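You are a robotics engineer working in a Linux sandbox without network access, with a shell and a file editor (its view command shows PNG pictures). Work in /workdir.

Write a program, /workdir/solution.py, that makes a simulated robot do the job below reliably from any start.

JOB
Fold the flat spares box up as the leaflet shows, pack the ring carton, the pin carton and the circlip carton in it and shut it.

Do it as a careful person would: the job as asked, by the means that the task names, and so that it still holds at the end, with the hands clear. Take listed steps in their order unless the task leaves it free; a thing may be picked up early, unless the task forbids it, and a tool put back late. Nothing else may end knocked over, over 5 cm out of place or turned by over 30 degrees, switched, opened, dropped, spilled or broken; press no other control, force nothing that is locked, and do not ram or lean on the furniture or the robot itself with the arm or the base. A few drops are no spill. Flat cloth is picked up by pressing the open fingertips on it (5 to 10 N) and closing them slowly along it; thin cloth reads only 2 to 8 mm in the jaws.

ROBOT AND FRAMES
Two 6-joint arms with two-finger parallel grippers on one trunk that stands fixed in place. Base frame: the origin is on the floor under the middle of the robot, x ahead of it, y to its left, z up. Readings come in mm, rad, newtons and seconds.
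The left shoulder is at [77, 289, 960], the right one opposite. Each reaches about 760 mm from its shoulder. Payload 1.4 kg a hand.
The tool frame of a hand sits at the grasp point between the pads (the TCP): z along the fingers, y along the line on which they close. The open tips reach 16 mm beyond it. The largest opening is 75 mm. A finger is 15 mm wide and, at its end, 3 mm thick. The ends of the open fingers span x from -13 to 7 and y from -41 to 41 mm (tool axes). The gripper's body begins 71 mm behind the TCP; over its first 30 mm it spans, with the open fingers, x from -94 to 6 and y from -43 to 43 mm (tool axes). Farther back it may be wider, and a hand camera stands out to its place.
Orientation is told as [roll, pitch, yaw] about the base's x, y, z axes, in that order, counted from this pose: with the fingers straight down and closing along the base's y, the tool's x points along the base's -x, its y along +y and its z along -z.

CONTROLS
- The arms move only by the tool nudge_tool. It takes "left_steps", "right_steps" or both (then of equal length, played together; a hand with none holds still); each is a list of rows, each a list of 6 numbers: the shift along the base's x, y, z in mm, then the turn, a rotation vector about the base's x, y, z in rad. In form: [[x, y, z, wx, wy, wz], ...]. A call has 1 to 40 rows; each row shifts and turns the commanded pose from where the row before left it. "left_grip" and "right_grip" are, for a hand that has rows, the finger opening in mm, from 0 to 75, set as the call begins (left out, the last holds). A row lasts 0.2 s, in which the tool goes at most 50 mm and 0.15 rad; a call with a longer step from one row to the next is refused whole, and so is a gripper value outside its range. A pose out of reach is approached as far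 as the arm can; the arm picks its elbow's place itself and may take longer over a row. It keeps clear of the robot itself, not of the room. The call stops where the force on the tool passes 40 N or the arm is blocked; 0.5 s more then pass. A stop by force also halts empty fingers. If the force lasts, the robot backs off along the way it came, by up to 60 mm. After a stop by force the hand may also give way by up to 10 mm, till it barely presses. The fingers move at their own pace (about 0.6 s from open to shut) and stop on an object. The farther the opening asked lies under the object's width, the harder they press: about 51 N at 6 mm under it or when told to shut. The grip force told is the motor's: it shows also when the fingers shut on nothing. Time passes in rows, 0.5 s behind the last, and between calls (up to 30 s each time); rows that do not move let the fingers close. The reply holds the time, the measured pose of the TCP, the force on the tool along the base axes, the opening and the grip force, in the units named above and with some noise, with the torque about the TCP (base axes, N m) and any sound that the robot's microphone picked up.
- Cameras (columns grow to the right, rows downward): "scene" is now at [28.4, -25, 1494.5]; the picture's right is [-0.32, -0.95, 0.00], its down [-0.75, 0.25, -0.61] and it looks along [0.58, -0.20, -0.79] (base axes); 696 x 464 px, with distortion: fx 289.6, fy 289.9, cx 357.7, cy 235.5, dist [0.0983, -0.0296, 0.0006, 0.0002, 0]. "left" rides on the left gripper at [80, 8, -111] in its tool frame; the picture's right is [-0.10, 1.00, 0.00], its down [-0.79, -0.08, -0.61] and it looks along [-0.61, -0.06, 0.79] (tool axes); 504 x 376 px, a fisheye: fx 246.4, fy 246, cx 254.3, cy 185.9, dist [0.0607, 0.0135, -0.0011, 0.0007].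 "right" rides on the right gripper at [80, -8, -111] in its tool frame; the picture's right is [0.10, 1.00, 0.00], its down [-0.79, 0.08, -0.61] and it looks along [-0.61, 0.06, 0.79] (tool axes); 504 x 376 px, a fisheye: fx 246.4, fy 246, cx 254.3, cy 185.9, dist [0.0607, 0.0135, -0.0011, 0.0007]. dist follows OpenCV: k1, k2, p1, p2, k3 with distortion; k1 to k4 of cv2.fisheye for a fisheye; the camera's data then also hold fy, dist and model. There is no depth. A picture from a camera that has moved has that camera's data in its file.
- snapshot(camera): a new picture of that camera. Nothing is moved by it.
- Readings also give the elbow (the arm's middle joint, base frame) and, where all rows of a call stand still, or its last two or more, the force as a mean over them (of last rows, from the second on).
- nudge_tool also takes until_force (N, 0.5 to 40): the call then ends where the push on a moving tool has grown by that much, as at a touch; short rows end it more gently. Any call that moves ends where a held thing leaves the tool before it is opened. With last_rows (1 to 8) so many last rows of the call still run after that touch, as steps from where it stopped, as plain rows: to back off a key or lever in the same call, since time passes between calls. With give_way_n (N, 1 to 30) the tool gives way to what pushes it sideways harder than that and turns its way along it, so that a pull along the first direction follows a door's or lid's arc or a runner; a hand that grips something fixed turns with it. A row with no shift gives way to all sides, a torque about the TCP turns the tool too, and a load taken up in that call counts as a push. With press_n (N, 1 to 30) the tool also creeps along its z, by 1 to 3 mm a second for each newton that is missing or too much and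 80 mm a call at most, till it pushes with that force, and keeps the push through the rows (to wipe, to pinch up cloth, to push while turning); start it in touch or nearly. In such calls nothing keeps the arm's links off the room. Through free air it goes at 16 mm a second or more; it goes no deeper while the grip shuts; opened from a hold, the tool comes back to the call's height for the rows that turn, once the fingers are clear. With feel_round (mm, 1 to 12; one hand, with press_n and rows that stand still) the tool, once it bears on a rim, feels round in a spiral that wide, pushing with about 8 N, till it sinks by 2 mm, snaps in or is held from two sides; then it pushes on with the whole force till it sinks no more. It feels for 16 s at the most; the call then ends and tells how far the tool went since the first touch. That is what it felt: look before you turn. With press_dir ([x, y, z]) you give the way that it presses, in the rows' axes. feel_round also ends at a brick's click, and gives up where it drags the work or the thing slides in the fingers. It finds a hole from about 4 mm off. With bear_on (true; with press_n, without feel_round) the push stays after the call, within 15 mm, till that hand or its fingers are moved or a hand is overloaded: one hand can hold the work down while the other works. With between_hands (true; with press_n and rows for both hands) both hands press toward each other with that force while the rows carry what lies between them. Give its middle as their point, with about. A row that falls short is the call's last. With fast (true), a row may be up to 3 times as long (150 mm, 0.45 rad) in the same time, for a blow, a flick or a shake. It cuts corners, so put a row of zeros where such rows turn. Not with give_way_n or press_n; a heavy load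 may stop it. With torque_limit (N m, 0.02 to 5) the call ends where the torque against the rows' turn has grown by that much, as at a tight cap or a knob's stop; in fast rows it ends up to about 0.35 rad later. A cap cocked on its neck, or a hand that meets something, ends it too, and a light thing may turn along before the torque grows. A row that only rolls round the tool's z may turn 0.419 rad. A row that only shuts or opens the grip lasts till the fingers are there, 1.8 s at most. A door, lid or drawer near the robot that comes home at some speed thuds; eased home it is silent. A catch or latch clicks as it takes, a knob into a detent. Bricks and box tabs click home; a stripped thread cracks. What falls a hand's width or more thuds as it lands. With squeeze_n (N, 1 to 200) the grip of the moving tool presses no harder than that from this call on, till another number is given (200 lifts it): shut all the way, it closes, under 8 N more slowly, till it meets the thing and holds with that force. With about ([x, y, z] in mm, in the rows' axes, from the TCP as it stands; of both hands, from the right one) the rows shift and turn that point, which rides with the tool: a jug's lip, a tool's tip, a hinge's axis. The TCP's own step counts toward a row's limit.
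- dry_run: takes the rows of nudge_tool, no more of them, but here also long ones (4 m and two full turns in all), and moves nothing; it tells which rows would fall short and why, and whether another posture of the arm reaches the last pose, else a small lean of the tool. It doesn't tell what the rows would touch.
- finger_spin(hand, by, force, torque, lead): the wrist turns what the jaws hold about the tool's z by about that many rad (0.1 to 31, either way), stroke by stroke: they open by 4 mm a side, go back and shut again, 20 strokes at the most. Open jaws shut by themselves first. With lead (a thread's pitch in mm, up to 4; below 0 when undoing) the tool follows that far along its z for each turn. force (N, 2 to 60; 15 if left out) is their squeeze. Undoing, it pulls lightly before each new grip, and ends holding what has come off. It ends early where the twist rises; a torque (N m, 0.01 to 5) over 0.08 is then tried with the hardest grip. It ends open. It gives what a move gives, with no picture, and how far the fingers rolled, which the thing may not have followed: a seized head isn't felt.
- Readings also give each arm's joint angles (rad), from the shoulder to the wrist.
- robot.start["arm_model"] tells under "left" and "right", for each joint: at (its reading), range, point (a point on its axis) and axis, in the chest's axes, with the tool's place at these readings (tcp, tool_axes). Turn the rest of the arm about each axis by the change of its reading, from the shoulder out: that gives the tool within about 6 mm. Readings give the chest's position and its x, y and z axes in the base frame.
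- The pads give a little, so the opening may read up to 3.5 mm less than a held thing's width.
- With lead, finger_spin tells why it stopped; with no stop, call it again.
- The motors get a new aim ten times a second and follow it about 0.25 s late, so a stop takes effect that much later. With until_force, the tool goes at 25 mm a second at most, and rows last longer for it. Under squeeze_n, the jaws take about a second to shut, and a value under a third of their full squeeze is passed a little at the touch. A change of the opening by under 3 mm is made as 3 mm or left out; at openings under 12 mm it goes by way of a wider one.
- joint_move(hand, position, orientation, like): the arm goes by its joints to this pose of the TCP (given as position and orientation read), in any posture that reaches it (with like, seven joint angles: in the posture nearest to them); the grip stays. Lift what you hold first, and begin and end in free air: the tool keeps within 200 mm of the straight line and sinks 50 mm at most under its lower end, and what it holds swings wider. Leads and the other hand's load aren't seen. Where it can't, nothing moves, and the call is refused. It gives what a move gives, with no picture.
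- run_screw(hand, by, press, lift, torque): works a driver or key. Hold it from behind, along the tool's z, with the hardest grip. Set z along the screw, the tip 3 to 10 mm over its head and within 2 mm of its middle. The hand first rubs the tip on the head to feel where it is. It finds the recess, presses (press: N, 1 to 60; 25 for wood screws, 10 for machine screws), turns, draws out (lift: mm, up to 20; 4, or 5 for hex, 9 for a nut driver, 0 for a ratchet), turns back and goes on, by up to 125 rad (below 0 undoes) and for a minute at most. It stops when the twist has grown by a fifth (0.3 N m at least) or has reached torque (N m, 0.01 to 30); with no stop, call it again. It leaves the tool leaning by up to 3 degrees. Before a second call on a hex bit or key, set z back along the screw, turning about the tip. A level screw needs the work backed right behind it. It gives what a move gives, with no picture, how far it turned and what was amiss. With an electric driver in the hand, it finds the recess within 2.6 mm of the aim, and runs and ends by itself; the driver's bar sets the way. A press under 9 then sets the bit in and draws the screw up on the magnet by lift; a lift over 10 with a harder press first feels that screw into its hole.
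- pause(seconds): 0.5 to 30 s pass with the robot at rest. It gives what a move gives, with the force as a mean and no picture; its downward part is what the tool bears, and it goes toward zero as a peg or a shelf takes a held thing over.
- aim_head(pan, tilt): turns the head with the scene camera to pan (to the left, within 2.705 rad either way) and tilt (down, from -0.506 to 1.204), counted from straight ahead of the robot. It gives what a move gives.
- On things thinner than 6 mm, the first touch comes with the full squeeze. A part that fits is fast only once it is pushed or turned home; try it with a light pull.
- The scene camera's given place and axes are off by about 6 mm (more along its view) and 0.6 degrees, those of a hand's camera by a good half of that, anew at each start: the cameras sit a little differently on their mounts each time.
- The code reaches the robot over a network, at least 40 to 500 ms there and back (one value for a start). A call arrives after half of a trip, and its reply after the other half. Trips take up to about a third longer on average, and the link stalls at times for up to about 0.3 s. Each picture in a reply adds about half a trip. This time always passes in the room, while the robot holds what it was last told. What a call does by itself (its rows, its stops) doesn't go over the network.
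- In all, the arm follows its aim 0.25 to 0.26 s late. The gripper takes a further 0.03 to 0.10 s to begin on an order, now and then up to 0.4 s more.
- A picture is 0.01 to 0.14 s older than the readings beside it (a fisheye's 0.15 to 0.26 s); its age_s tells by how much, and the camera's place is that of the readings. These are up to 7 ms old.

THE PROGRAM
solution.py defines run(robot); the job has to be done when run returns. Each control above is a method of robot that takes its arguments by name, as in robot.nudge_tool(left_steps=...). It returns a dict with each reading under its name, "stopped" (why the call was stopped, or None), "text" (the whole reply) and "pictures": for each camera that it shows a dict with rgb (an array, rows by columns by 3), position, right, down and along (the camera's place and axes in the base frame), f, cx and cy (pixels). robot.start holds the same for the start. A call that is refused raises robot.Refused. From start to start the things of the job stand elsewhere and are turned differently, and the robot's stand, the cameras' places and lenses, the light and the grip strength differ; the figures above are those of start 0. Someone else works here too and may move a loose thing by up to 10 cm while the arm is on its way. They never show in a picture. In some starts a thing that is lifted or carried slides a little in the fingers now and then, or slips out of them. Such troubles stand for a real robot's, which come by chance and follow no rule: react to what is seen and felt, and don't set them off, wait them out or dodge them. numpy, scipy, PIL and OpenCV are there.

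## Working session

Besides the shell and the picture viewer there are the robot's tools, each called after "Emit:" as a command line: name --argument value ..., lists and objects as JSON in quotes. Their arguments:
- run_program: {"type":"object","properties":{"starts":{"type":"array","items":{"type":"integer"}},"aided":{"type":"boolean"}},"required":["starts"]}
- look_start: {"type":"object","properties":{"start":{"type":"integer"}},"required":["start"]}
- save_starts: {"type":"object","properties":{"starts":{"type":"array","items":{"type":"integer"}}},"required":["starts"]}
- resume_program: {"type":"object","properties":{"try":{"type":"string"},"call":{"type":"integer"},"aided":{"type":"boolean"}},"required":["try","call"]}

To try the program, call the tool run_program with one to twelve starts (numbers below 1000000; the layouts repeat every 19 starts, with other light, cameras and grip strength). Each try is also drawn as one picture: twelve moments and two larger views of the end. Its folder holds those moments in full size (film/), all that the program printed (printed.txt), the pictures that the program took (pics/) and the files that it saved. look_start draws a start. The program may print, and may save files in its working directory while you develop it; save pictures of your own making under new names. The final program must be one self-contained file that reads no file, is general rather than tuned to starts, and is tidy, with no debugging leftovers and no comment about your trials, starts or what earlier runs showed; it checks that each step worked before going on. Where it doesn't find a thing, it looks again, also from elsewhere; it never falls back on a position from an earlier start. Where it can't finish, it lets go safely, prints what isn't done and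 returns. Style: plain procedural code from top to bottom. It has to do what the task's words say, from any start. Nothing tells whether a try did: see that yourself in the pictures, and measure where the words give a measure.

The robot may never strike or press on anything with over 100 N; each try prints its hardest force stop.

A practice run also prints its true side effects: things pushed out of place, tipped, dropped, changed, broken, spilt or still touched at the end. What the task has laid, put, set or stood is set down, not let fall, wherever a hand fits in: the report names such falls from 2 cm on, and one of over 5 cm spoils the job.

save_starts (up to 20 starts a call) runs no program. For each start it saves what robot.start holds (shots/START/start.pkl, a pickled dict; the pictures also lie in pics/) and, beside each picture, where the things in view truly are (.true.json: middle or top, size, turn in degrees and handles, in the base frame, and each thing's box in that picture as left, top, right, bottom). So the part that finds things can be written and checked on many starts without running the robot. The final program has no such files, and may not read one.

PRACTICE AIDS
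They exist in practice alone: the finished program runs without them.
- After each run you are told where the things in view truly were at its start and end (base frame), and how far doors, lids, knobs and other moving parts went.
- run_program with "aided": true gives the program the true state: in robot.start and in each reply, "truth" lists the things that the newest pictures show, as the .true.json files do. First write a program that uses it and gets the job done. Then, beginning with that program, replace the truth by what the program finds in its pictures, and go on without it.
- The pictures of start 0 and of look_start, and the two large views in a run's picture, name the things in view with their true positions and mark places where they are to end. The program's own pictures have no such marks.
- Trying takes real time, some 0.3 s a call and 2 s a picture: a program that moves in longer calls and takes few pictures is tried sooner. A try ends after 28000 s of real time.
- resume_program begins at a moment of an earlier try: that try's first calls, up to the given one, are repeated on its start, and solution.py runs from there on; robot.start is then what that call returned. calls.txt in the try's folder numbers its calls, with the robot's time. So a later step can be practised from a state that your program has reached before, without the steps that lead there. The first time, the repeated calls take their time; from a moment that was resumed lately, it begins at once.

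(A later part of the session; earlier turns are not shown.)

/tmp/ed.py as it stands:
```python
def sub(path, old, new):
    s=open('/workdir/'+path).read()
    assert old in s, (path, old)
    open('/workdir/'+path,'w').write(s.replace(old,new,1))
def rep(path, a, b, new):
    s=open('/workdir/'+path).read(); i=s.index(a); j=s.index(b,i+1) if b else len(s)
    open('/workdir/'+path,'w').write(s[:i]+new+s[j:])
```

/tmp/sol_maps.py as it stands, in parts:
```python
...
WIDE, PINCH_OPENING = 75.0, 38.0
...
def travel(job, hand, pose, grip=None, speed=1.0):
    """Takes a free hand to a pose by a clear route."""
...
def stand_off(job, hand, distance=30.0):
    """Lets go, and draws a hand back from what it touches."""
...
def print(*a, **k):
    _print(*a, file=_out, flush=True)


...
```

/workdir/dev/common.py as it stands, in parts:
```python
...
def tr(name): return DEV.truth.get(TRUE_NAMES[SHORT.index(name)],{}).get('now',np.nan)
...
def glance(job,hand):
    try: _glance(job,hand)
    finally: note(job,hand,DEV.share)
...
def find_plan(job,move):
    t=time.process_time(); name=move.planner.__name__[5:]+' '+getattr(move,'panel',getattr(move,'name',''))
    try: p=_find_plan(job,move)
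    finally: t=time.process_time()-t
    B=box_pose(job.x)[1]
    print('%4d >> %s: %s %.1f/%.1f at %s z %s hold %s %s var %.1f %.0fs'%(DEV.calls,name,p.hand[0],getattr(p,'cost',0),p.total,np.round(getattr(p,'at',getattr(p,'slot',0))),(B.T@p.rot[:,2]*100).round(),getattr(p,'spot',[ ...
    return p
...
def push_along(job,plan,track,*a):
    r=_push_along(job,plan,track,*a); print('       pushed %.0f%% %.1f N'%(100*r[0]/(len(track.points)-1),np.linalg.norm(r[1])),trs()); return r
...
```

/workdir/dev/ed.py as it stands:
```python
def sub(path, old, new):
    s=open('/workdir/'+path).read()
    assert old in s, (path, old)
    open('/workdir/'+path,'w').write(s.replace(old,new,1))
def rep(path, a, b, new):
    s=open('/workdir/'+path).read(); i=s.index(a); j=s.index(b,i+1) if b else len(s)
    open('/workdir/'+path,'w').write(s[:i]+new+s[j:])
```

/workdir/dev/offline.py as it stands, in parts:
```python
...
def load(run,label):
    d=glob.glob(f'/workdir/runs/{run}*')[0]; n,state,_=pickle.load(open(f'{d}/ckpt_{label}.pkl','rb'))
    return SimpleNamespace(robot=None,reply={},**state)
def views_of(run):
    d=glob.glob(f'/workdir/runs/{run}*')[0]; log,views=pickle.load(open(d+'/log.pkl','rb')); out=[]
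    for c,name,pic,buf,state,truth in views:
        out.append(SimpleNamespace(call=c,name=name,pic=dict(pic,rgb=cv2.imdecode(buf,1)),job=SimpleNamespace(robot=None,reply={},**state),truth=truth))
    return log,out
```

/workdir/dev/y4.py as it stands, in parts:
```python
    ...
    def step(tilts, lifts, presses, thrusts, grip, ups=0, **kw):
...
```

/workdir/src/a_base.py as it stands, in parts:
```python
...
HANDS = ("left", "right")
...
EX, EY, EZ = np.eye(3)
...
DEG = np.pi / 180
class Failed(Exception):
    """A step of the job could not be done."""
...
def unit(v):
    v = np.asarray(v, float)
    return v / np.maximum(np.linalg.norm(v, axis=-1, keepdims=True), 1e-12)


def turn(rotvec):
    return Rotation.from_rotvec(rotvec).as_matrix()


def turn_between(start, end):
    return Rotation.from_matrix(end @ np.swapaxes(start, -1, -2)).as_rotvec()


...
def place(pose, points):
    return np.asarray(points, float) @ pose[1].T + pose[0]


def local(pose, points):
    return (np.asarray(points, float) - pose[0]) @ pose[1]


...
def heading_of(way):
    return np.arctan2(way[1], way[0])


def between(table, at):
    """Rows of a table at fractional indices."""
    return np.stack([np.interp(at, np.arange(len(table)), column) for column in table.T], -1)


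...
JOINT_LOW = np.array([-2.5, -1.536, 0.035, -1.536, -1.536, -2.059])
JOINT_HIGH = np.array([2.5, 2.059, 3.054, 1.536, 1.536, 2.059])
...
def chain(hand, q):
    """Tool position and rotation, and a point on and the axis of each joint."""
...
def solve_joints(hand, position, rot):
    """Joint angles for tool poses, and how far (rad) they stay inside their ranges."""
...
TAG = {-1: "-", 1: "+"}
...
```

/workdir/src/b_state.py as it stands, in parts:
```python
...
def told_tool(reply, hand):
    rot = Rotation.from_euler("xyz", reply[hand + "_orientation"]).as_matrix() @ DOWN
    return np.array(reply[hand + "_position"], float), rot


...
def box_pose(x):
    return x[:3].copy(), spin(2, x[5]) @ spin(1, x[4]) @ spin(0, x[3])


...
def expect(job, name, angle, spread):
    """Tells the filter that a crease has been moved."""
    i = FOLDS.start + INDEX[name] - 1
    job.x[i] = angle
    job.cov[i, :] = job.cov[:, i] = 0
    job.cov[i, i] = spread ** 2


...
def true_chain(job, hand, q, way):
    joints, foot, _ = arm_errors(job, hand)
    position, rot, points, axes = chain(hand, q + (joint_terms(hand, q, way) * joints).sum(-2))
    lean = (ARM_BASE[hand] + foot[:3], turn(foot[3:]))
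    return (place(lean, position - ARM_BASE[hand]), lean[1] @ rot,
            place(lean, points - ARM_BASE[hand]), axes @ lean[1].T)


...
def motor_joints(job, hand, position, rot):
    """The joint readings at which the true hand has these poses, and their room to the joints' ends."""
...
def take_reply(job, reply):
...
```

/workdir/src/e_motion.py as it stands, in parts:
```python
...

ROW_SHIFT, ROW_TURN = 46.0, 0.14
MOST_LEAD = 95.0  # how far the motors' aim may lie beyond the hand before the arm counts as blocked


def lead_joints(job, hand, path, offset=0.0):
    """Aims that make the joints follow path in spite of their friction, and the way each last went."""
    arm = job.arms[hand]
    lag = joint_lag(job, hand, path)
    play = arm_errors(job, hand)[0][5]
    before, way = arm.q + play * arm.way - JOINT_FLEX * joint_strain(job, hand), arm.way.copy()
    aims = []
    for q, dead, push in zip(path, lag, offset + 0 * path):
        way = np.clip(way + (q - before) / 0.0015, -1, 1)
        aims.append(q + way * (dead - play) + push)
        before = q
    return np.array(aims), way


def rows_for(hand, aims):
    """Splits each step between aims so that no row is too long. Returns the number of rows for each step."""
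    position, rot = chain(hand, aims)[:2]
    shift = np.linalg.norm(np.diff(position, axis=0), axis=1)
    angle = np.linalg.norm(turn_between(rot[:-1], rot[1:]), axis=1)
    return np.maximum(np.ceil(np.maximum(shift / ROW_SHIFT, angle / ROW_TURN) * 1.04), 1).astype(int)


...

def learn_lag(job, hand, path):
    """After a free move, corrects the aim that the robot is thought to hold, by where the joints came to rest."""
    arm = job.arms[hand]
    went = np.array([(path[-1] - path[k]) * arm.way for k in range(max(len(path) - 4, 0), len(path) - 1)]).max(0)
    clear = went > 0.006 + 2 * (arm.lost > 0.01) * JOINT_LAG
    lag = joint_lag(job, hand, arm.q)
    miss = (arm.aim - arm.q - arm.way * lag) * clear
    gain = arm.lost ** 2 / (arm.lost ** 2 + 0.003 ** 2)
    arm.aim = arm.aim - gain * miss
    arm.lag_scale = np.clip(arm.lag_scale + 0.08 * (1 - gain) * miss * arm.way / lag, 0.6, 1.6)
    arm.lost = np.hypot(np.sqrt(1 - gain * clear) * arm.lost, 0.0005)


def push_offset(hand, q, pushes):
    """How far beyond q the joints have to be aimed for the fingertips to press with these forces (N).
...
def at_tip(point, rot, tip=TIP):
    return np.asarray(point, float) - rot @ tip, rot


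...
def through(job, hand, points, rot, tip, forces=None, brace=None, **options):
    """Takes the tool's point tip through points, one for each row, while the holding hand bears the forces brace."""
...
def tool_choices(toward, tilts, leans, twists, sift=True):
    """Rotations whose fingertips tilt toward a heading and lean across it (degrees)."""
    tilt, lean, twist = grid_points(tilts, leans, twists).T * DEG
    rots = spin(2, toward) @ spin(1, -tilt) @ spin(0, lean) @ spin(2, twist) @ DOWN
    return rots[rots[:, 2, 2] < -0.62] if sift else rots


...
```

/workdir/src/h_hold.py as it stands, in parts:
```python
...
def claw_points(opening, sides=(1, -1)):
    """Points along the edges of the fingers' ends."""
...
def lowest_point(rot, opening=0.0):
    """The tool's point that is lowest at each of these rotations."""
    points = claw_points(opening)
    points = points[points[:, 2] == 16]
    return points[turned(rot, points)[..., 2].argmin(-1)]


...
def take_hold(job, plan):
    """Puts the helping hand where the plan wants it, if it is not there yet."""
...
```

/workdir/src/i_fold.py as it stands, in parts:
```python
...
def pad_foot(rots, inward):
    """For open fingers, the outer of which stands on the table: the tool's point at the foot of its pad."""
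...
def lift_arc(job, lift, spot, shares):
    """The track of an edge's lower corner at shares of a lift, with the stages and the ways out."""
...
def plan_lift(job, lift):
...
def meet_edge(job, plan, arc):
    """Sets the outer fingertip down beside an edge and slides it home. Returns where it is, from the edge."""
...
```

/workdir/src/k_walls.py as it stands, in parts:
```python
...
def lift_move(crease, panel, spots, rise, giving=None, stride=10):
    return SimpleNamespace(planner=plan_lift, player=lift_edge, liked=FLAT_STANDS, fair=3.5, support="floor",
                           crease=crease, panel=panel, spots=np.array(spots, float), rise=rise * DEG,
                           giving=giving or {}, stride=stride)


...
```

```bash
cd /workdir && grep -c '>> lift side' runs/*/out.txt | grep -v ':0' ; cat > dev/lifts.py <<'EOF'
"""lifts.py RUNGLOB [panel]: slip of the fingertip on the edge, stride by stride"""
exec(open('/workdir/dev/offline.py').read())
import re
want=sys.argv[2] if len(sys.argv)>2 else 'side'
for d in sorted(glob.glob('/workdir/runs/'+sys.argv[1])):
    if not os.path.exists(d+'/log.pkl'): continue
    lines=[l for l in open(d+'/out.txt') if '>> ' in l]
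    if not any('>> lift '+want in l for l in lines): continue
    log,V=views_of(os.path.basename(d))
    for l,nx in zip(lines,lines[1:]+['99999 ']):
        m=re.match(r'\s*(\d+) >> lift (\S+): (\w) .* z \[(.*?)\].* var (\S+)',l)
        if not m or not m[2].startswith(want): continue
        a,b,hand=int(m[1]),int(nx.split()[0]),{'l':'left','r':'right'}[m[3]]
        vs=[v for v in V if a<v.call<=b and v.name==hand]
        if len(vs)<2: continue
        job=[v for v in V if v.call>vs[0].call][0].job; B=box_pose(job.x)
        name={'side-':'left side','side+':'right side','inner':'front wall','flap':'lid'}[m[2]]
        out={'side-':-EX,'side+':EX,'inner':-EY,'flap':EY}[m[2]]; R0,L={'s':(96.5,48.1),'i':(71.5,99.1),'f':(119.6,172.4)}[m[2][0]]
        rows=[];z0=None;t0=None
        for c,nm,kw,r in log:
            if not vs[0].call<c<=min(b,vs[1].call) or nm=='snapshot': continue
            q=solve_joints(hand,*told_tool(r,hand))[0]; p,R=true_chain(job,hand,q,0.)[:2]
            pts=local(B,place((p,R),claw_points(75))); pts=pts[pts@out>(pts@out).mean()]; tip=pts[pts[:,2].argmin()]
            T={x['name'][16:]:x.get('now',0) for x in r.get('truth',[]) or []}; th=T.get(name,np.nan); n=len(kw.get(hand+'_steps',[]))
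            if n==2 or (n==6 and t0 is None): z0=tip[2]
            if n==10: t0=th; rows.append('in %.0f %+.1f u%.0f'%(th,tip[2]-(z0 or 0),tip@out-R0-L))
            if n==4 and t0 is not None: rows.append('%.0f:%+.1f'%(th,tip[2]-(z0 or 0)-L*np.sin(th*DEG)) if tip@out>R0+L*np.cos(th*DEG)-14 else 'LOST')
            if r.get('stopped'): rows.append('STOP')
        print(os.path.basename(d)[:3],os.path.basename(d)[9:],a,m[2],m[3],'z[%s]'%' '.join(m[4].split()),'v'+m[5],'z0 %.1f'%(z0 or 0),' '.join(rows))
EOF
python3 dev/lifts.py '0[67]*' side
```

```text
runs/073_start4/out.txt:4
runs/074_start0/out.txt:3
runs/074_start14/out.txt:5
runs/074_start3/out.txt:5
runs/074_start5/out.txt:4
runs/074_start7/out.txt:5
runs/074_start8/out.txt:9
073 4 30 side+ l z[-10. -31. -95.] v0.0 z0 -0.9 in -0 +0.2 u-3 9:+0.5 18:+0.2 23:+0.1 32:+0.1 39:+0.0
073 4 47 side+ l z[-15. -29. -95.] v0.0 z0 0.0 in 17 +0.3 u-2 36:-13.9 48:-13.7 66:-13.6 82:-13.5 84:-13.5 90:-13.5
073 4 77 side- r z[8. 59. -80.] v0.0 z0 -7.2 in 0 -0.8 u-7 10:+0.3 15:+0.5 21:+0.4 26:+0.4 34:+0.1 35:-0.1
073 4 98 side- r z[8. 59. -80.] v0.0 z0 0.0 in 16 +2.0 u-4 30:-9.9 42:-9.7 54:-9.6 78:-10.6 86:-11.1
074 0 32 side- r z[8. 59. -80.] v0.0 z0 -6.0 in 0 -0.1 u-4 8:+1.3 11:+1.6 14:+1.4 19:+1.5 27:+1.2 39:+0.8
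074 0 81 side+ l z[-8. -59. -80.] v0.0 z0 -1.5 in 0 +1.5 u-3 12:+2.0 18:+1.7 29:+1.3 34:+1.3 36:+1.1
074 0 99 side+ l z[-8. -59. -80.] v0.0 z0 0.0 in 16 +0.8 u-2 36:-12.9 49:-12.4 65:-12.6 84:-12.4
074 14 49 side+ r z[-17. 43. -89.] v0.0 z0 -1.4 in -0 +0.5 u-2 LOST
074 14 62 side+ r z[-17. 43. -89.] v0.7 z0 -0.7 in -0 +4.0 u-7 LOST
074 14 76 side+ r z[-22. 42. -88.] v1.4 z0 -0.7 in 0 +0.5 u-3 LOST
074 14 90 side+ l z[-17. -43. -89.] v2.1 z0 1.2 in -0 +1.6 u-3 LOST
074 14 105 side+ l z[-13. -14. -98.] v2.8 z0 0.2 in 0 +0.7 u-2 LOST
074 3 32 side+ r z[-8. -59. -80.] v0.0 z0 -1.7 in -0 +0.4 u-3 4:+1.6 STOP 1:+46.0
074 3 48 side+ r z[-8. -59. -80.] v0.7 z0 -1.9 in 1 +0.1 u-3 STOP 1:+41.2
074 3 64 side+ r z[-8. -59. -80.] v1.4 z0 -1.8 in 1 +0.1 u-3 3:+1.1 STOP 1:+45.4
074 3 80 side+ r z[-9. -45. -89.] v2.1 z0 -1.8 in 1 +0.6 u-2 5:+0.7 STOP 1:+47.9
074 3 96 side+ r z[-15. -29. -95.] v2.8 z0 -1.5 in -0 +2.6 u-2
074 5 29 side- r z[10. 31. -95.] v0.0 z0 -1.2 in -0 +1.1 u-1 8:+2.0 14:+1.7 18:+2.0 24:+2.1 32:+2.1 37:+2.1
074 5 47 side- r z[10. -0. -99.] v0.0 z0 0.0 in 15 +0.6 u-1 30:-11.3 44:-11.3 63:-11.3 83:-11.3
074 5 75 side+ l z[-10. -0. -99.] v0.0 z0 -1.5 in 0 +0.6 u-1 10:+1.4 17:+1.5 26:+1.4 33:+1.2 LOST
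074 5 94 side+ l z[-10. -0. -99.] v0.0 z0 -1.9 in 12 +1.2 u-2 30:-8.5 47:-8.2 65:-8.2 79:-8.1
074 7 32 side- r z[8. 59. -80.] v0.0 z0 -2.2 in -0 +0.8 u-5 1:+6.5 STOP 1:+50.4
074 7 48 side- r z[9. 45. -89.] v0.7 z0 -1.8 in 1 +0.3 u-5 0:+6.2 STOP 0:+48.8
074 7 64 side- r z[8. 59. -80.] v1.4 z0 -1.7 in 0 +0.4 u-6 1:+6.1 STOP 1:+45.0
074 7 80 side- r z[9. 45. -89.] v2.1 z0 -1.9 in 1 +0.8 u-5 0:+6.9 STOP 0:+52.3
074 7 96 side- r z[17. 43. -89.] v2.8 z0 -1.8 in -0 +1.0 u-4 LOST
074 8 36 side+ r z[-10. 31. -95.] v0.0 z0 -1.4 in 0 +1.6 u-4 9:+2.7 14:+2.8 LOST
074 8 51 side+ r z[-9. 45. -89.] v0.7 z0 -1.9 in 0 +1.2 u-4 10:+1.5 16:+1.3 23:+1.0 35:+0.8
074 8 65 side+ r z[-10. 31. -95.] v0.7 z0 0.0 in 17 -1.5 u-5 34:-15.3 50:-14.8 66:-14.6 84:-14.5
074 8 107 side- l z[8. -59. -80.] v0.0 z0 -2.0 in 0 +0.6 u-2 10:+1.4 LOST
074 8 122 side- l z[15. -29. -95.] v0.7 z0 -0.9 in -0 +2.0 u-1 LOST
074 8 133 side- l z[8. -59. -80.] v1.4 z0 -2.4 in -0 +0.3 u-2 8:+1.7 14:+1.9 LOST
074 8 149 side- r z[15. 31. -94.] v2.1 z0 -0.9 in 0 +1.4 u-2 11:+2.3 16:+2.2 21:+2.4 29:+1.8 LOST
074 8 168 side- r z[19. 56. -80.] v2.1 z0 -1.0 in 10 +2.7 u2 27:-4.7 LOST
074 8 184 side- r z[4. 32. -95.] v2.8 z0 -0.2 in 12 +2.3 u-1 28:-6.4 40:-6.4 55:-6.7 76:-6.7 80:-6.8
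```

```bash
cd /workdir && cat > dev/blocked.py <<'EOF'
exec(open('/workdir/dev/offline.py').read())
rows=[]
for d in sorted(glob.glob('/workdir/runs/*')):
    if not os.path.exists(d+'/log.pkl'): continue
    try: log=pickle.load(open(d+'/log.pkl','rb'))
    except Exception as e: continue
    if isinstance(log,tuple): log=log[0]
    if not log or not isinstance(log[0],tuple) or len(log[0])!=4: continue
    cmd={}; prev=None
    for c,nm,kw,r in log:
        if 'left_position' not in r: continue
        for h in HANDS:
            meas=told_tool(r,h)
            if nm=='nudge_tool' and h+'_steps' in kw and h in cmd and prev is not None:
                p,R=cmd[h]; p0=p.copy(); R0=R.copy(); st=r['stopped'] or ''
                steps=np.array(kw[h+'_steps'])
                for s in steps: p=p+s[:3]; R=turn(s[3:])@R
                cmd[h]=(p,R)
                qa=solve_joints(h,p,R)[0]; qm=solve_joints(h,*meas)[0]; pm=told_tool(prev,h)
                rows.append((os.path.basename(d),c,h,('blocked' in st and h in r['text'].split('blocked')[0][-60:]),np.linalg.norm(p-meas[0]),np.linalg.norm(turn_between(R,meas[1])),qa-qm,np.linalg.norm(p-p0),np.linalg.norm(meas[0]-pm[0]),len(steps),np.linalg.norm(p0-pm[0]),np.linalg.norm(p-pm[0]),r['clock']-prev['clock'],st, np.linalg.norm(steps[-1,:3]), (p-meas[0])))
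                if st or 'out of reach' in r['text']: cmd[h]=meas
            elif h not in cmd and c<=2 or nm=='joint_move':
                cmd[h]=meas
        prev=r
pickle.dump(rows,open('/tmp/blocked.pkl','wb'))
np.set_printoptions(precision=2,suppress=True,linewidth=200)
print(len(rows))
def show(x): print(x[0],x[1],x[2][0],'B' if x[3] else ' ','lead %.0f rot %.2f'%x[4:6],x[6],'aim moved %.0f hand %.0f n%d lead0 %.0f dt %.1f last %.0f'%(x[7],x[8],x[9],x[10],x[12],x[14]),x[15].round())
for x in rows:
    if x[3]: show(x)
print()
ok=[x for x in rows if not x[13]]
for x in sorted(ok,key=lambda x:-x[4])[:40]: show(x)
EOF
python3 dev/blocked.py
```

```text
Traceback (most recent call last):
  File "/workdir/dev/blocked.py", line 8, in <module>
    if not log or not isinstance(log[0],tuple) or len(log[0])!=4: continue
                                 ~~~^^^
KeyError: 0
```

```bash
cd /workdir && sed -i 's/if not log or not isinstance(log\[0\],tuple)/if not isinstance(log,list) or not log or not isinstance(log[0],tuple)/' dev/blocked.py && python3 dev/blocked.py
```

```text
3370
026_start13 34 r B lead 137 rot 0.37 [-0.01  0.16  0.04  0.16 -0.08  0.01] aim moved 145 hand 20 n7 lead0 12 dt 2.9 last 44 [-55. -77. -99.]
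032_start11 46 r B lead 108 rot 0.34 [-0.04 -0.05 -0.09 -0.15 -0.1   0.06] aim moved 44 hand 6 n5 lead0 75 dt 2.5 last 3 [78. 40. 63.]
074_start3 40 r B lead 93 rot 0.28 [-0.03 -0.04 -0.09 -0.09 -0.12  0.06] aim moved 60 hand 6 n4 lead0 52 dt 2.2 last 3 [63. 22. 64.]
074_start3 56 r B lead 91 rot 0.26 [-0.04 -0.06 -0.04 -0.12 -0.08  0.05] aim moved 59 hand 7 n5 lead0 54 dt 2.2 last 3 [64. 17. 62.]
074_start3 72 r B lead 96 rot 0.28 [-0.04 -0.06 -0.04 -0.13 -0.09  0.06] aim moved 56 hand 5 n4 lead0 60 dt 2.0 last 3 [66. 18. 67.]
074_start3 88 r B lead 95 rot 0.28 [-0.04 -0.06 -0.05 -0.14 -0.08  0.05] aim moved 53 hand 6 n4 lead0 63 dt 2.0 last 3 [65. 22. 66.]
074_start7 40 r B lead 106 rot 0.29 [-0.06 -0.03 -0.11 -0.11 -0.05  0.07] aim moved 59 hand 7 n4 lead0 64 dt 2.1 last 3 [78. 14. 70.]
074_start7 56 r B lead 94 rot 0.28 [-0.04 -0.06 -0.05 -0.14 -0.07  0.05] aim moved 54 hand 7 n4 lead0 56 dt 2.2 last 3 [68. 15. 63.]
074_start7 72 r B lead 99 rot 0.29 [-0.05 -0.07 -0.04 -0.15 -0.08  0.05] aim moved 53 hand 7 n4 lead0 65 dt 2.0 last 3 [71. 13. 68.]
074_start7 88 r B lead 97 rot 0.29 [-0.04 -0.07 -0.04 -0.15 -0.07  0.05] aim moved 52 hand 7 n4 lead0 65 dt 2.0 last 3 [69. 17. 66.]

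016_start4 24 r   lead 182 rot 0.21 [ 0.27  0.24  0.22 -0.46 -0.02 -0.05] aim moved 584 hand 482 n35 lead0 8 dt 5.9 last 10 [ -89.   57. -148.]
026_start2 34 r   lead 142 rot 0.38 [-0.01  0.15  0.07  0.16 -0.06  0.02] aim moved 165 hand 32 n8 lead0 12 dt 2.4 last 24 [ -54.  -85. -100.]
026_start6 36 r   lead 131 rot 0.38 [-0.    0.15  0.05  0.18 -0.05  0.02] aim moved 170 hand 30 n8 lead0 12 dt 2.2 last 22 [-62. -78. -86.]
026_start4 23 r   lead 130 rot 0.34 [ 0.    0.14  0.05  0.12 -0.19  0.07] aim moved 151 hand 29 n6 lead0 8 dt 2.0 last 42 [ -42.  -70. -101.]
026_start4 36 r   lead 128 rot 0.33 [ 0.01  0.13  0.09  0.08  0.13 -0.03] aim moved 151 hand 27 n6 lead0 7 dt 1.8 last 42 [-58. -67. -93.]
074_start8 163 l   lead 120 rot 0.38 [-0.05  0.13  0.08  0.15  0.1   0.02] aim moved 1 hand 0 n4 lead0 120 dt 1.5 last 0 [-96.  32. -64.]
074_start8 162 l   lead 120 rot 0.38 [-0.05  0.13  0.08  0.15  0.1   0.02] aim moved 1 hand 0 n4 lead0 119 dt 1.4 last 0 [-96.  31. -64.]
074_start8 161 l   lead 119 rot 0.38 [-0.05  0.13  0.08  0.14  0.1   0.02] aim moved 1 hand 0 n4 lead0 118 dt 1.4 last 0 [-95.  31. -64.]
026_start6 23 r   lead 118 rot 0.32 [ 0.    0.16  0.03  0.12 -0.1   0.03] aim moved 142 hand 27 n6 lead0 10 dt 1.8 last 38 [-53. -59. -88.]
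074_start8 160 l   lead 118 rot 0.37 [-0.05  0.13  0.08  0.14  0.1   0.02] aim moved 1 hand 0 n4 lead0 118 dt 1.4 last 0 [-94.  31. -65.]
074_start8 159 l   lead 118 rot 0.37 [-0.05  0.13  0.08  0.14  0.1   0.02] aim moved 2 hand 0 n4 lead0 116 dt 1.5 last 1 [-93.  31. -65.]
074_start8 144 r   lead 117 rot 0.37 [ 0.02  0.16  0.03  0.16 -0.12  0.01] aim moved 1 hand 1 n4 lead0 117 dt 1.5 last 0 [-73. -48. -78.]
074_start8 143 r   lead 117 rot 0.36 [ 0.02  0.16  0.04  0.15 -0.12  0.01] aim moved 1 hand 0 n4 lead0 116 dt 1.4 last 0 [-72. -48. -78.]
074_start8 158 l   lead 116 rot 0.37 [-0.05  0.13  0.08  0.14  0.1   0.02] aim moved 47 hand 5 n10 lead0 89 dt 2.6 last 0 [-92.  31. -65.]
074_start8 142 r   lead 116 rot 0.36 [ 0.02  0.16  0.03  0.15 -0.11  0.01] aim moved 2 hand 0 n4 lead0 115 dt 1.5 last 1 [-71. -48. -78.]
074_start8 141 r   lead 115 rot 0.35 [ 0.02  0.16  0.03  0.15 -0.12  0.01] aim moved 44 hand 7 n10 lead0 95 dt 2.7 last 0 [-70. -48. -78.]
073_start4 661 r   lead 114 rot 0.30 [-0.    0.18  0.04  0.03 -0.21  0.09] aim moved 1 hand 0 n4 lead0 113 dt 1.4 last 0 [-34. -57. -92.]
073_start4 654 r   lead 113 rot 0.30 [-0.    0.18  0.04  0.03 -0.2   0.09] aim moved 3 hand 0 n4 lead0 111 dt 1.4 last 0 [-35. -56. -92.]
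073_start4 656 r   lead 113 rot 0.30 [-0.    0.18  0.04  0.03 -0.21  0.09] aim moved 1 hand 0 n4 lead0 113 dt 1.3 last 0 [-34. -57. -92.]
073_start4 657 r   lead 113 rot 0.30 [-0.    0.18  0.04  0.03 -0.21  0.09] aim moved 0 hand 0 n4 lead0 113 dt 1.4 last 0 [-34. -57. -92.]
073_start4 660 r   lead 113 rot 0.30 [-0.    0.18  0.04  0.03 -0.2   0.09] aim moved 0 hand 0 n4 lead0 113 dt 1.4 last 0 [-34. -57. -92.]
073_start4 649 r   lead 113 rot 0.29 [-0.    0.18  0.04  0.02 -0.2   0.09] aim moved 91 hand 22 n11 lead0 46 dt 2.8 last 10 [-34. -56. -92.]
073_start4 658 r   lead 113 rot 0.30 [-0.    0.18  0.04  0.03 -0.2   0.09] aim moved 0 hand 0 n4 lead0 113 dt 1.4 last 0 [-34. -57. -92.]
073_start4 659 r   lead 113 rot 0.30 [-0.    0.18  0.04  0.03 -0.2   0.09] aim moved 0 hand 0 n4 lead0 113 dt 1.5 last 0 [-34. -56. -92.]
073_start4 655 r   lead 113 rot 0.30 [-0.    0.18  0.04  0.03 -0.2   0.09] aim moved 1 hand 0 n4 lead0 113 dt 1.4 last 0 [-34. -56. -92.]
073_start4 653 r   lead 111 rot 0.29 [-0.    0.18  0.04  0.02 -0.2   0.09] aim moved 1 hand 0 n4 lead0 113 dt 1.4 last 0 [-33. -55. -91.]
074_start8 128 r   lead 109 rot 0.32 [ 0.03  0.17  0.01  0.11 -0.11  0.01] aim moved 2 hand 1 n4 lead0 107 dt 1.4 last 1 [-56. -46. -81.]
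074_start8 116 r   lead 108 rot 0.30 [ 0.03  0.17  0.01  0.1  -0.11  0.01] aim moved 2 hand 2 n4 lead0 106 dt 1.5 last 1 [-54. -45. -82.]
074_start8 127 r   lead 107 rot 0.31 [ 0.03  0.17  0.    0.11 -0.11  0.01] aim moved 38 hand 4 n10 lead0 94 dt 2.6 last 0 [-54. -46. -81.]
074_start8 117 r   lead 107 rot 0.30 [ 0.03  0.17  0.01  0.1  -0.11  0.01] aim moved 1 hand 2 n4 lead0 108 dt 1.5 last 0 [-53. -45. -80.]
074_start8 115 r   lead 106 rot 0.30 [ 0.03  0.17  0.01  0.1  -0.11  0.01] aim moved 35 hand 4 n10 lead0 94 dt 2.6 last 0 [-51. -44. -81.]
074_start0 46 l   lead 104 rot 0.33 [-0.03  0.14  0.05  0.12  0.14 -0.01] aim moved 0 hand 0 n4 lead0 104 dt 1.7 last 0 [-74.  29. -67.]
074_start0 45 l   lead 104 rot 0.33 [-0.03  0.14  0.05  0.11  0.14 -0.01] aim moved 2 hand 1 n4 lead0 102 dt 1.7 last 0 [-74.  29. -67.]
074_start7 39 l   lead 103 rot 0.28 [-0.02  0.15  0.06  0.04  0.11  0.  ] aim moved 38 hand 5 n10 lead0 88 dt 2.7 last 0 [-68.   8. -77.]
074_start0 44 l   lead 102 rot 0.32 [-0.03  0.14  0.04  0.11  0.14 -0.01] aim moved 2 hand 0 n4 lead0 100 dt 1.8 last 1 [-71.  29. -66.]
073_start4 535 r   lead 101 rot 0.24 [ 0.02  0.12  0.07  0.05 -0.07  0.01] aim moved 66 hand 3 n4 lead0 40 dt 1.4 last 18 [-49. -37. -81.]
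074_start0 42 l   lead 101 rot 0.31 [-0.02  0.14  0.05  0.1   0.14 -0.01] aim moved 1 hand 2 n4 lead0 98 dt 1.8 last 0 [-69.  29. -68.]
074_start5 166 l   lead 100 rot 0.44 [-0.07  0.11  0.06 -0.01 -0.35  0.3 ] aim moved 80 hand 25 n20 lead0 37 dt 4.7 last 18 [-75. -56. -36.]
034_start11 32 r   lead 100 rot 0.30 [-0.03 -0.04 -0.11 -0.11 -0.11  0.04] aim moved 6 hand 3 n4 lead0 97 dt 1.7 last 2 [70. 40. 60.]
074_start0 43 l   lead 100 rot 0.31 [-0.03  0.14  0.04  0.1   0.14 -0.01] aim moved 2 hand 2 n4 lead0 101 dt 1.7 last 0 [-69.  28. -66.]
```

```bash
cd /workdir && cat >> dev/blocked.py <<'EOF'
print('=====')
EOF
python3 - <<'EOF'
s=open('/workdir/dev/blocked.py').read()
s=s.replace("(p-meas[0])))","(p-meas[0]),np.linalg.norm(p0+np.cumsum(steps[:,:3],0)-pm[0],axis=1),np.linalg.norm(np.cumsum(steps[:,:3],0),axis=1),r['text']))")
s=s[:s.index("for x in rows:\n    if x[3]")]+'''
import re
for x in rows:
    if x[3]: print(x[0],x[1],'B lead0 %.0f'%x[10],x[16].round(),'moved',x[17].round(),re.findall('stopped in row \\\\d+',x['text' and 18]))
ok=[x for x in rows if not x[13] and x[8]<12 and x[7]>33]
for x in sorted(ok,key=lambda x:-(x[17]>33).sum())[:25]: print(x[0],x[1],'  lead0 %.0f'%x[10],x[16].round(),'moved',x[17].round(),'hand %.0f'%x[8])
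'''
open('/workdir/dev/blocked.py','w').write(s)
EOF
python3 dev/blocked.py
```

```text
3370
026_start13 34 B lead0 12 [ 21.  28.  46.  69.  91. 112. 154.] moved [ 13.  19.  36.  60.  82. 103. 145.] ['stopped in row 7']
032_start11 46 B lead0 75 [ 92.  93. 103. 106. 109.] moved [26. 28. 37. 41. 44.] ['stopped in row 5']
074_start3 40 B lead0 52 [80. 89. 91. 94.] moved [42. 54. 57. 60.] ['stopped in row 4']
074_start3 56 B lead0 54 [67. 84. 88. 91. 93.] moved [22. 45. 52. 56. 59.] ['stopped in row 5']
074_start3 72 B lead0 60 [89. 91. 94. 96.] moved [44. 50. 53. 56.] ['stopped in row 4']
074_start3 88 B lead0 63 [89. 92. 94. 97.] moved [41. 47. 50. 53.] ['stopped in row 4']
074_start7 40 B lead0 64 [ 93. 102. 105. 107.] moved [41. 52. 56. 59.] ['stopped in row 4']
074_start7 56 B lead0 56 [84. 91. 93. 96.] moved [38. 48. 51. 54.] ['stopped in row 4']
074_start7 72 B lead0 65 [ 73.  96.  99. 101.] moved [10. 47. 50. 53.] ['stopped in row 4']
074_start7 88 B lead0 65 [90. 94. 97. 99.] moved [37. 46. 49. 52.] ['stopped in row 4']
026_start2 38   lead0 57 [22. 13. 21. 33. 45. 58. 74. 74. 74.] moved [38. 64. 59. 57. 42. 37. 51. 60. 60.] hand 11
026_start4 40   lead0 51 [25.  6. 13. 21. 34. 44. 54. 71. 73. 73.] moved [26. 52. 55. 52. 52. 43. 39. 54. 63. 63.] hand 11
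074_start14 99   lead0 15 [25. 37. 48. 59. 70. 80. 82. 81. 80. 79.] moved [23. 34. 45. 56. 67. 77. 79. 78. 77. 77.] hand 11
032_start11 28   lead0 22 [12. 24. 36. 48. 59. 69. 72. 71. 71. 70.] moved [23. 29. 38. 48. 59. 69. 72. 72. 72. 72.] hand 10
034_start11 76   lead0 26 [14. 25. 36. 46. 57. 66. 67. 67. 66. 65.] moved [25. 30. 38. 46. 55. 64. 66. 66. 66. 66.] hand 10
034_start4 29   lead0 11 [10. 22. 30. 41. 52. 64. 68. 69. 70. 71.] moved [ 8. 25. 34. 45. 56. 68. 72. 73. 74. 75.] hand 11
034_start4 87   lead0 19 [10. 19. 29. 39. 48. 57. 58. 57. 56. 55.] moved [19. 26. 35. 44. 53. 62. 64. 63. 63. 62.] hand 8
073_start4 37   lead0 21 [21. 31. 41. 51. 61. 70. 72. 71. 70. 69.] moved [20. 28. 37. 47. 57. 66. 68. 68. 67. 67.] hand 9
074_start0 89   lead0 32 [21. 32. 44. 54. 65. 74. 75. 74. 72. 71.] moved [22. 26. 34. 43. 53. 62. 64. 63. 63. 62.] hand 8
074_start14 56   lead0 16 [13. 23. 32. 41. 51. 59. 60. 59. 58. 57.] moved [18. 26. 34. 44. 53. 61. 63. 63. 62. 62.] hand 9
074_start14 113   lead0 26 [23. 37. 51. 63. 75. 87. 89. 88. 88. 87.] moved [19. 26. 37. 49. 61. 73. 75. 75. 75. 74.] hand 12
074_start3 71   lead0 29 [35. 32. 35. 41. 50. 63. 67. 69. 70. 72.] moved [13. 22. 33. 45. 58. 75. 81. 83. 85. 88.] hand 12
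074_start5 246   lead0 17 [15. 24. 32. 40. 47. 54. 56. 55. 54. 53.] moved [22. 28. 34. 41. 48. 55. 56. 56. 55. 55.] hand 8
074_start8 43   lead0 31 [16. 25. 35. 44. 53. 61. 63. 62. 62. 61.] moved [24. 29. 36. 43. 51. 59. 62. 62. 62. 63.] hand 11
074_start8 56   lead0 23 [18. 29. 39. 48. 58. 67. 68. 68. 67. 66.] moved [22. 29. 38. 47. 56. 65. 68. 67. 67. 67.] hand 11
074_start8 345   lead0 29 [12. 21. 28. 36. 42. 48. 50. 50. 51. 51.] moved [25. 30. 35. 41. 44. 49. 51. 52. 53. 54.] hand 10
031_start4 65   lead0 26 [10. 17. 24. 32. 39. 46. 48. 47. 47. 47.] moved [26. 27. 30. 35. 40. 47. 48. 49. 49. 49.] hand 9
031_start6 59   lead0 28 [ 9. 17. 25. 32. 39. 45. 45. 44. 43. 42.] moved [25. 26. 30. 34. 39. 45. 46. 46. 46. 47.] hand 5
032_start4 28   lead0 22 [16. 25. 36. 48. 59. 69. 71. 71. 70. 69.] moved [16. 20. 29. 40. 51. 62. 64. 63. 63. 63.] hand 12
073_start4 268   lead0 21 [ 8. 17. 21. 29. 37. 46. 49. 50. 51. 52.] moved [18. 21. 28. 37. 45. 56. 59. 61. 62. 63.] hand 7
073_start4 385   lead0 22 [ 8. 18. 24. 30. 36. 42. 44. 44. 44. 44.] moved [19. 25. 29. 34. 39. 45. 46. 46. 47. 47.] hand 8
074_start0 292   lead0 29 [27. 26. 29. 34. 40. 47. 48. 48. 48. 49.] moved [10. 20. 27. 34. 42. 50. 53. 54. 55. 55.] hand 10
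074_start0 393   lead0 23 [10. 16. 21. 27. 33. 39. 40. 41. 41. 41.] moved [20. 25. 29. 34. 40. 46. 47. 47. 48. 48.] hand 9
074_start5 84   lead0 26 [20. 28. 35. 44. 54. 64. 66. 66. 65. 65.] moved [19. 24. 30. 37. 47. 56. 59. 59. 59. 59.] hand 9
074_start8 127   lead0 20 [ 3.  9. 15. 25. 35. 47. 51. 52. 54. 55.] moved [18. 21. 28. 39. 50. 62. 66. 67. 69. 70.] hand 11
```

```bash
cd /workdir && python3 - <<'EOF'
exec(open('dev/ed.py').read())
rep('src/e_motion.py','ROW_SHIFT, ROW_TURN','def lead_joints','''ROW_SHIFT, ROW_TURN = 46.0, 0.14
MOST_LEAD = 125.0                 # how far the motors' aim may lie beyond a hand that pushes
FREE_LEAD, LEAD_STEP = 78.0, 22.0  # beyond the first, the arm counts as blocked if the lead grows faster


''')
rep('src/e_motion.py','def rows_for','def learn_lag','''def rows_for(hand, aims, longest):
    """Splits each step between aims so that no row is too long. Returns the number of rows for each step."""
    position, rot = chain(hand, aims)[:2]
    shift = np.linalg.norm(np.diff(position, axis=0), axis=1)
    angle = np.linalg.norm(turn_between(rot[:-1], rot[1:]), axis=1)
    return np.maximum(np.ceil(np.maximum(shift / longest, angle / ROW_TURN) * 1.04), 1).astype(int)


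def rows_in_call(job, hand, aims):
    """How many steps between aims a hand that is held up by what it pushes can be given in one call."""
    lead = np.linalg.norm(chain(hand, aims)[0] - chain(hand, job.arms[hand].q)[0], axis=1)
    return max(np.argmax(np.r_[lead > max(FREE_LEAD, lead[0] + LEAD_STEP), True]) - 1, 1)


def send(job, aims, grips=None, rest=0, pressing=(), **options):
    """Plays joint aims (the same number for each hand named). Returns why it stopped early, or None."""
    aims = {hand: np.vstack([job.arms[hand].aim, a, np.repeat(a[-1:], rest, 0)]) for hand, a in aims.items()}
    parts = np.max([rows_for(hand, a, LEAD_STEP if hand in pressing else ROW_SHIFT) for hand, a in aims.items()], 0)
    times = np.r_[0, np.concatenate([k + np.arange(1, n + 1) / n for k, n in enumerate(parts)])]
    aims, first = {hand: between(a, times) for hand, a in aims.items()}, 0
    while first < len(times) - 1:
        count = min([40] + [rows_in_call(job, hand, aims[hand][first:]) for hand in pressing])
        call = dict(options)
        for hand, a in aims.items():
            position, rot = chain(hand, a[first:first + count + 1])[:2]
            rows = np.hstack([np.diff(position, axis=0), turn_between(rot[:-1], rot[1:])])
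            call[hand + "_steps"] = rows.round(6).tolist()
            if first == 0 and grips and grips.get(hand) is not None:
                call[hand + "_grip"] = float(grips[hand])
            job.arms[hand].aim = a[first + len(rows)]
        reply = job.robot.nudge_tool(**call)
        take_reply(job, reply)
        if reply["stopped"] or "out of reach" in reply["text"]:
            for hand in aims:
                job.arms[hand].aim, job.arms[hand].lost = job.arms[hand].q.copy(), 0.03
            return reply["stopped"] or "out of reach"
        first += count
    return None


def follow(job, paths, grips=None, rest=0, free=False, pushes=None, beside=None, **options):
    """Moves true hands through poses, one for each row. With free, nothing touches them at the end."""
    aims, ways, starts, pressing = dict(beside or {}), {}, {}, []
    for hand, (positions, rots) in paths.items():
        q, room = motor_joints(job, hand, positions, rots)
        if room.min() < -0.03:
            raise Failed(f"the {hand} hand cannot reach where it is needed")
        offset = push_offset(hand, q, pushes[hand]) if pushes and hand in pushes else 0.0
        aims[hand], ways[hand] = lead_joints(job, hand, q, offset)
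        lead = np.linalg.norm(chain(hand, aims[hand])[0] - chain(hand, q)[0], axis=1, keepdims=True)
        aims[hand] = aims[hand] - offset * np.maximum(1 - MOST_LEAD / lead, 0)
        aims[hand] = np.clip(aims[hand], JOINT_LOW + 0.005, JOINT_HIGH - 0.005)
        starts[hand] = np.vstack([job.arms[hand].q, q])
        if lead.max() > FREE_LEAD - 15 and not free:
            pressing.append(hand)
    stopped = send(job, aims, grips, rest, pressing, **options)
    for hand in paths:
        job.arms[hand].way = ways[hand]
        if free and not stopped:
            learn_lag(job, hand, starts[hand])
    return stopped


''')
EOF
cat > dev/slip.py <<'EOF'
def slip_test(job):
    s=min(TAG, key=lambda s: plan_lift(job, lift_move("side" + TAG[s], "side" + TAG[s], [(s * 144.6, 0)], 36)).total)
    name='side'+TAG[s]; key='s'+TAG[s]
    lift=lift_move(name,name,[(s*144.6,0)],12)
    big=lift_move(name,name,[(s*144.6,0)],36)
    plan=find_plan(job,big); take_hold(job,plan); hand=plan.hand
    arc=lift_arc(job,lift,plan.at,[0]); inward=-unit(arc.ways[0]*[1,1,0]); along=np.cross(EZ,inward)
    lean=np.arcsin(plan.rot[:,2]@along)/DEG; twist=[t for t in (90,270) if tool_choices(heading_of(inward),[6],[lean],[t],False)[0][:,1]@plan.rot[:,1]>0][0]
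    sg=np.sign(lean) or 1
    if abs(lean)<15: lean=sg*18
    for tilt,askew in ((6,0),(14,0),(6,10),(6,-10),(22,0),(14,10),(6,0)):
        rot=tool_choices(heading_of(inward)+sg*askew*DEG,[tilt],[lean],[twist],False)
        plan.tip=pad_foot(rot,inward)[0]; rot=plan.rot=rot[0]
        low=lowest_point(rot,WIDE); lead=(rot@(plan.tip-low))@along
        try:
            arc = lift_arc(job, lift, plan.at, [0])
            travel(job, hand, at_tip(arc.points[0] - 8 * inward + 20 * EZ, rot, plan.tip), WIDE)
            glance(job, hand); rest=tr(key)
            expect(job,name,0,.01)
            arc = lift_arc(job, lift, plan.at, np.linspace(0, 1, 13))
            T0=-(arc.forces[0]@arc.ways[0]); arc.forces=arc.forces-(9.5-T0)*arc.ways
            arc.points = arc.points + meet_edge(job, plan, arc)
            reached, force = push_along(job, plan, arc, 5, 2.5, 6)
            p=between(arc.points,reached); w=between(arc.ways,reached); got=tr(key); T=9.5; seq=[]
            while tr(key)>rest+3 and T>1.5:
                T-=1; f=force+(9.5-T)*w
                through(job,hand,[p,p],rot,plan.tip,[f,f],[f,f]); seq.append('%.0f'%tr(key))
            print('RESULT tilt %d lean %.0f askew %d (contact %.0f from corner) rest %.1f reached %.0f lost at %.1f P %.1f'%(tilt,lean,askew,lead,rest,got,T,force@between(arc.normals,reached)),' '.join(seq))
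            z=np.zeros((3,3)); through(job,hand,[p-3*inward,p-9*inward+8*EZ,p-12*inward+25*EZ],rot,plan.tip,z,z,free=True)
        except (Failed,job.robot.Refused) as e:
            print('RESULT',tilt,askew,'failed',str(e)[:80]); stand_off(job,hand)
DEV_STEPS=[('survey',survey),('raise_sides',slip_test)]
EOF
./build.py slip
```

```text
(no output)
```

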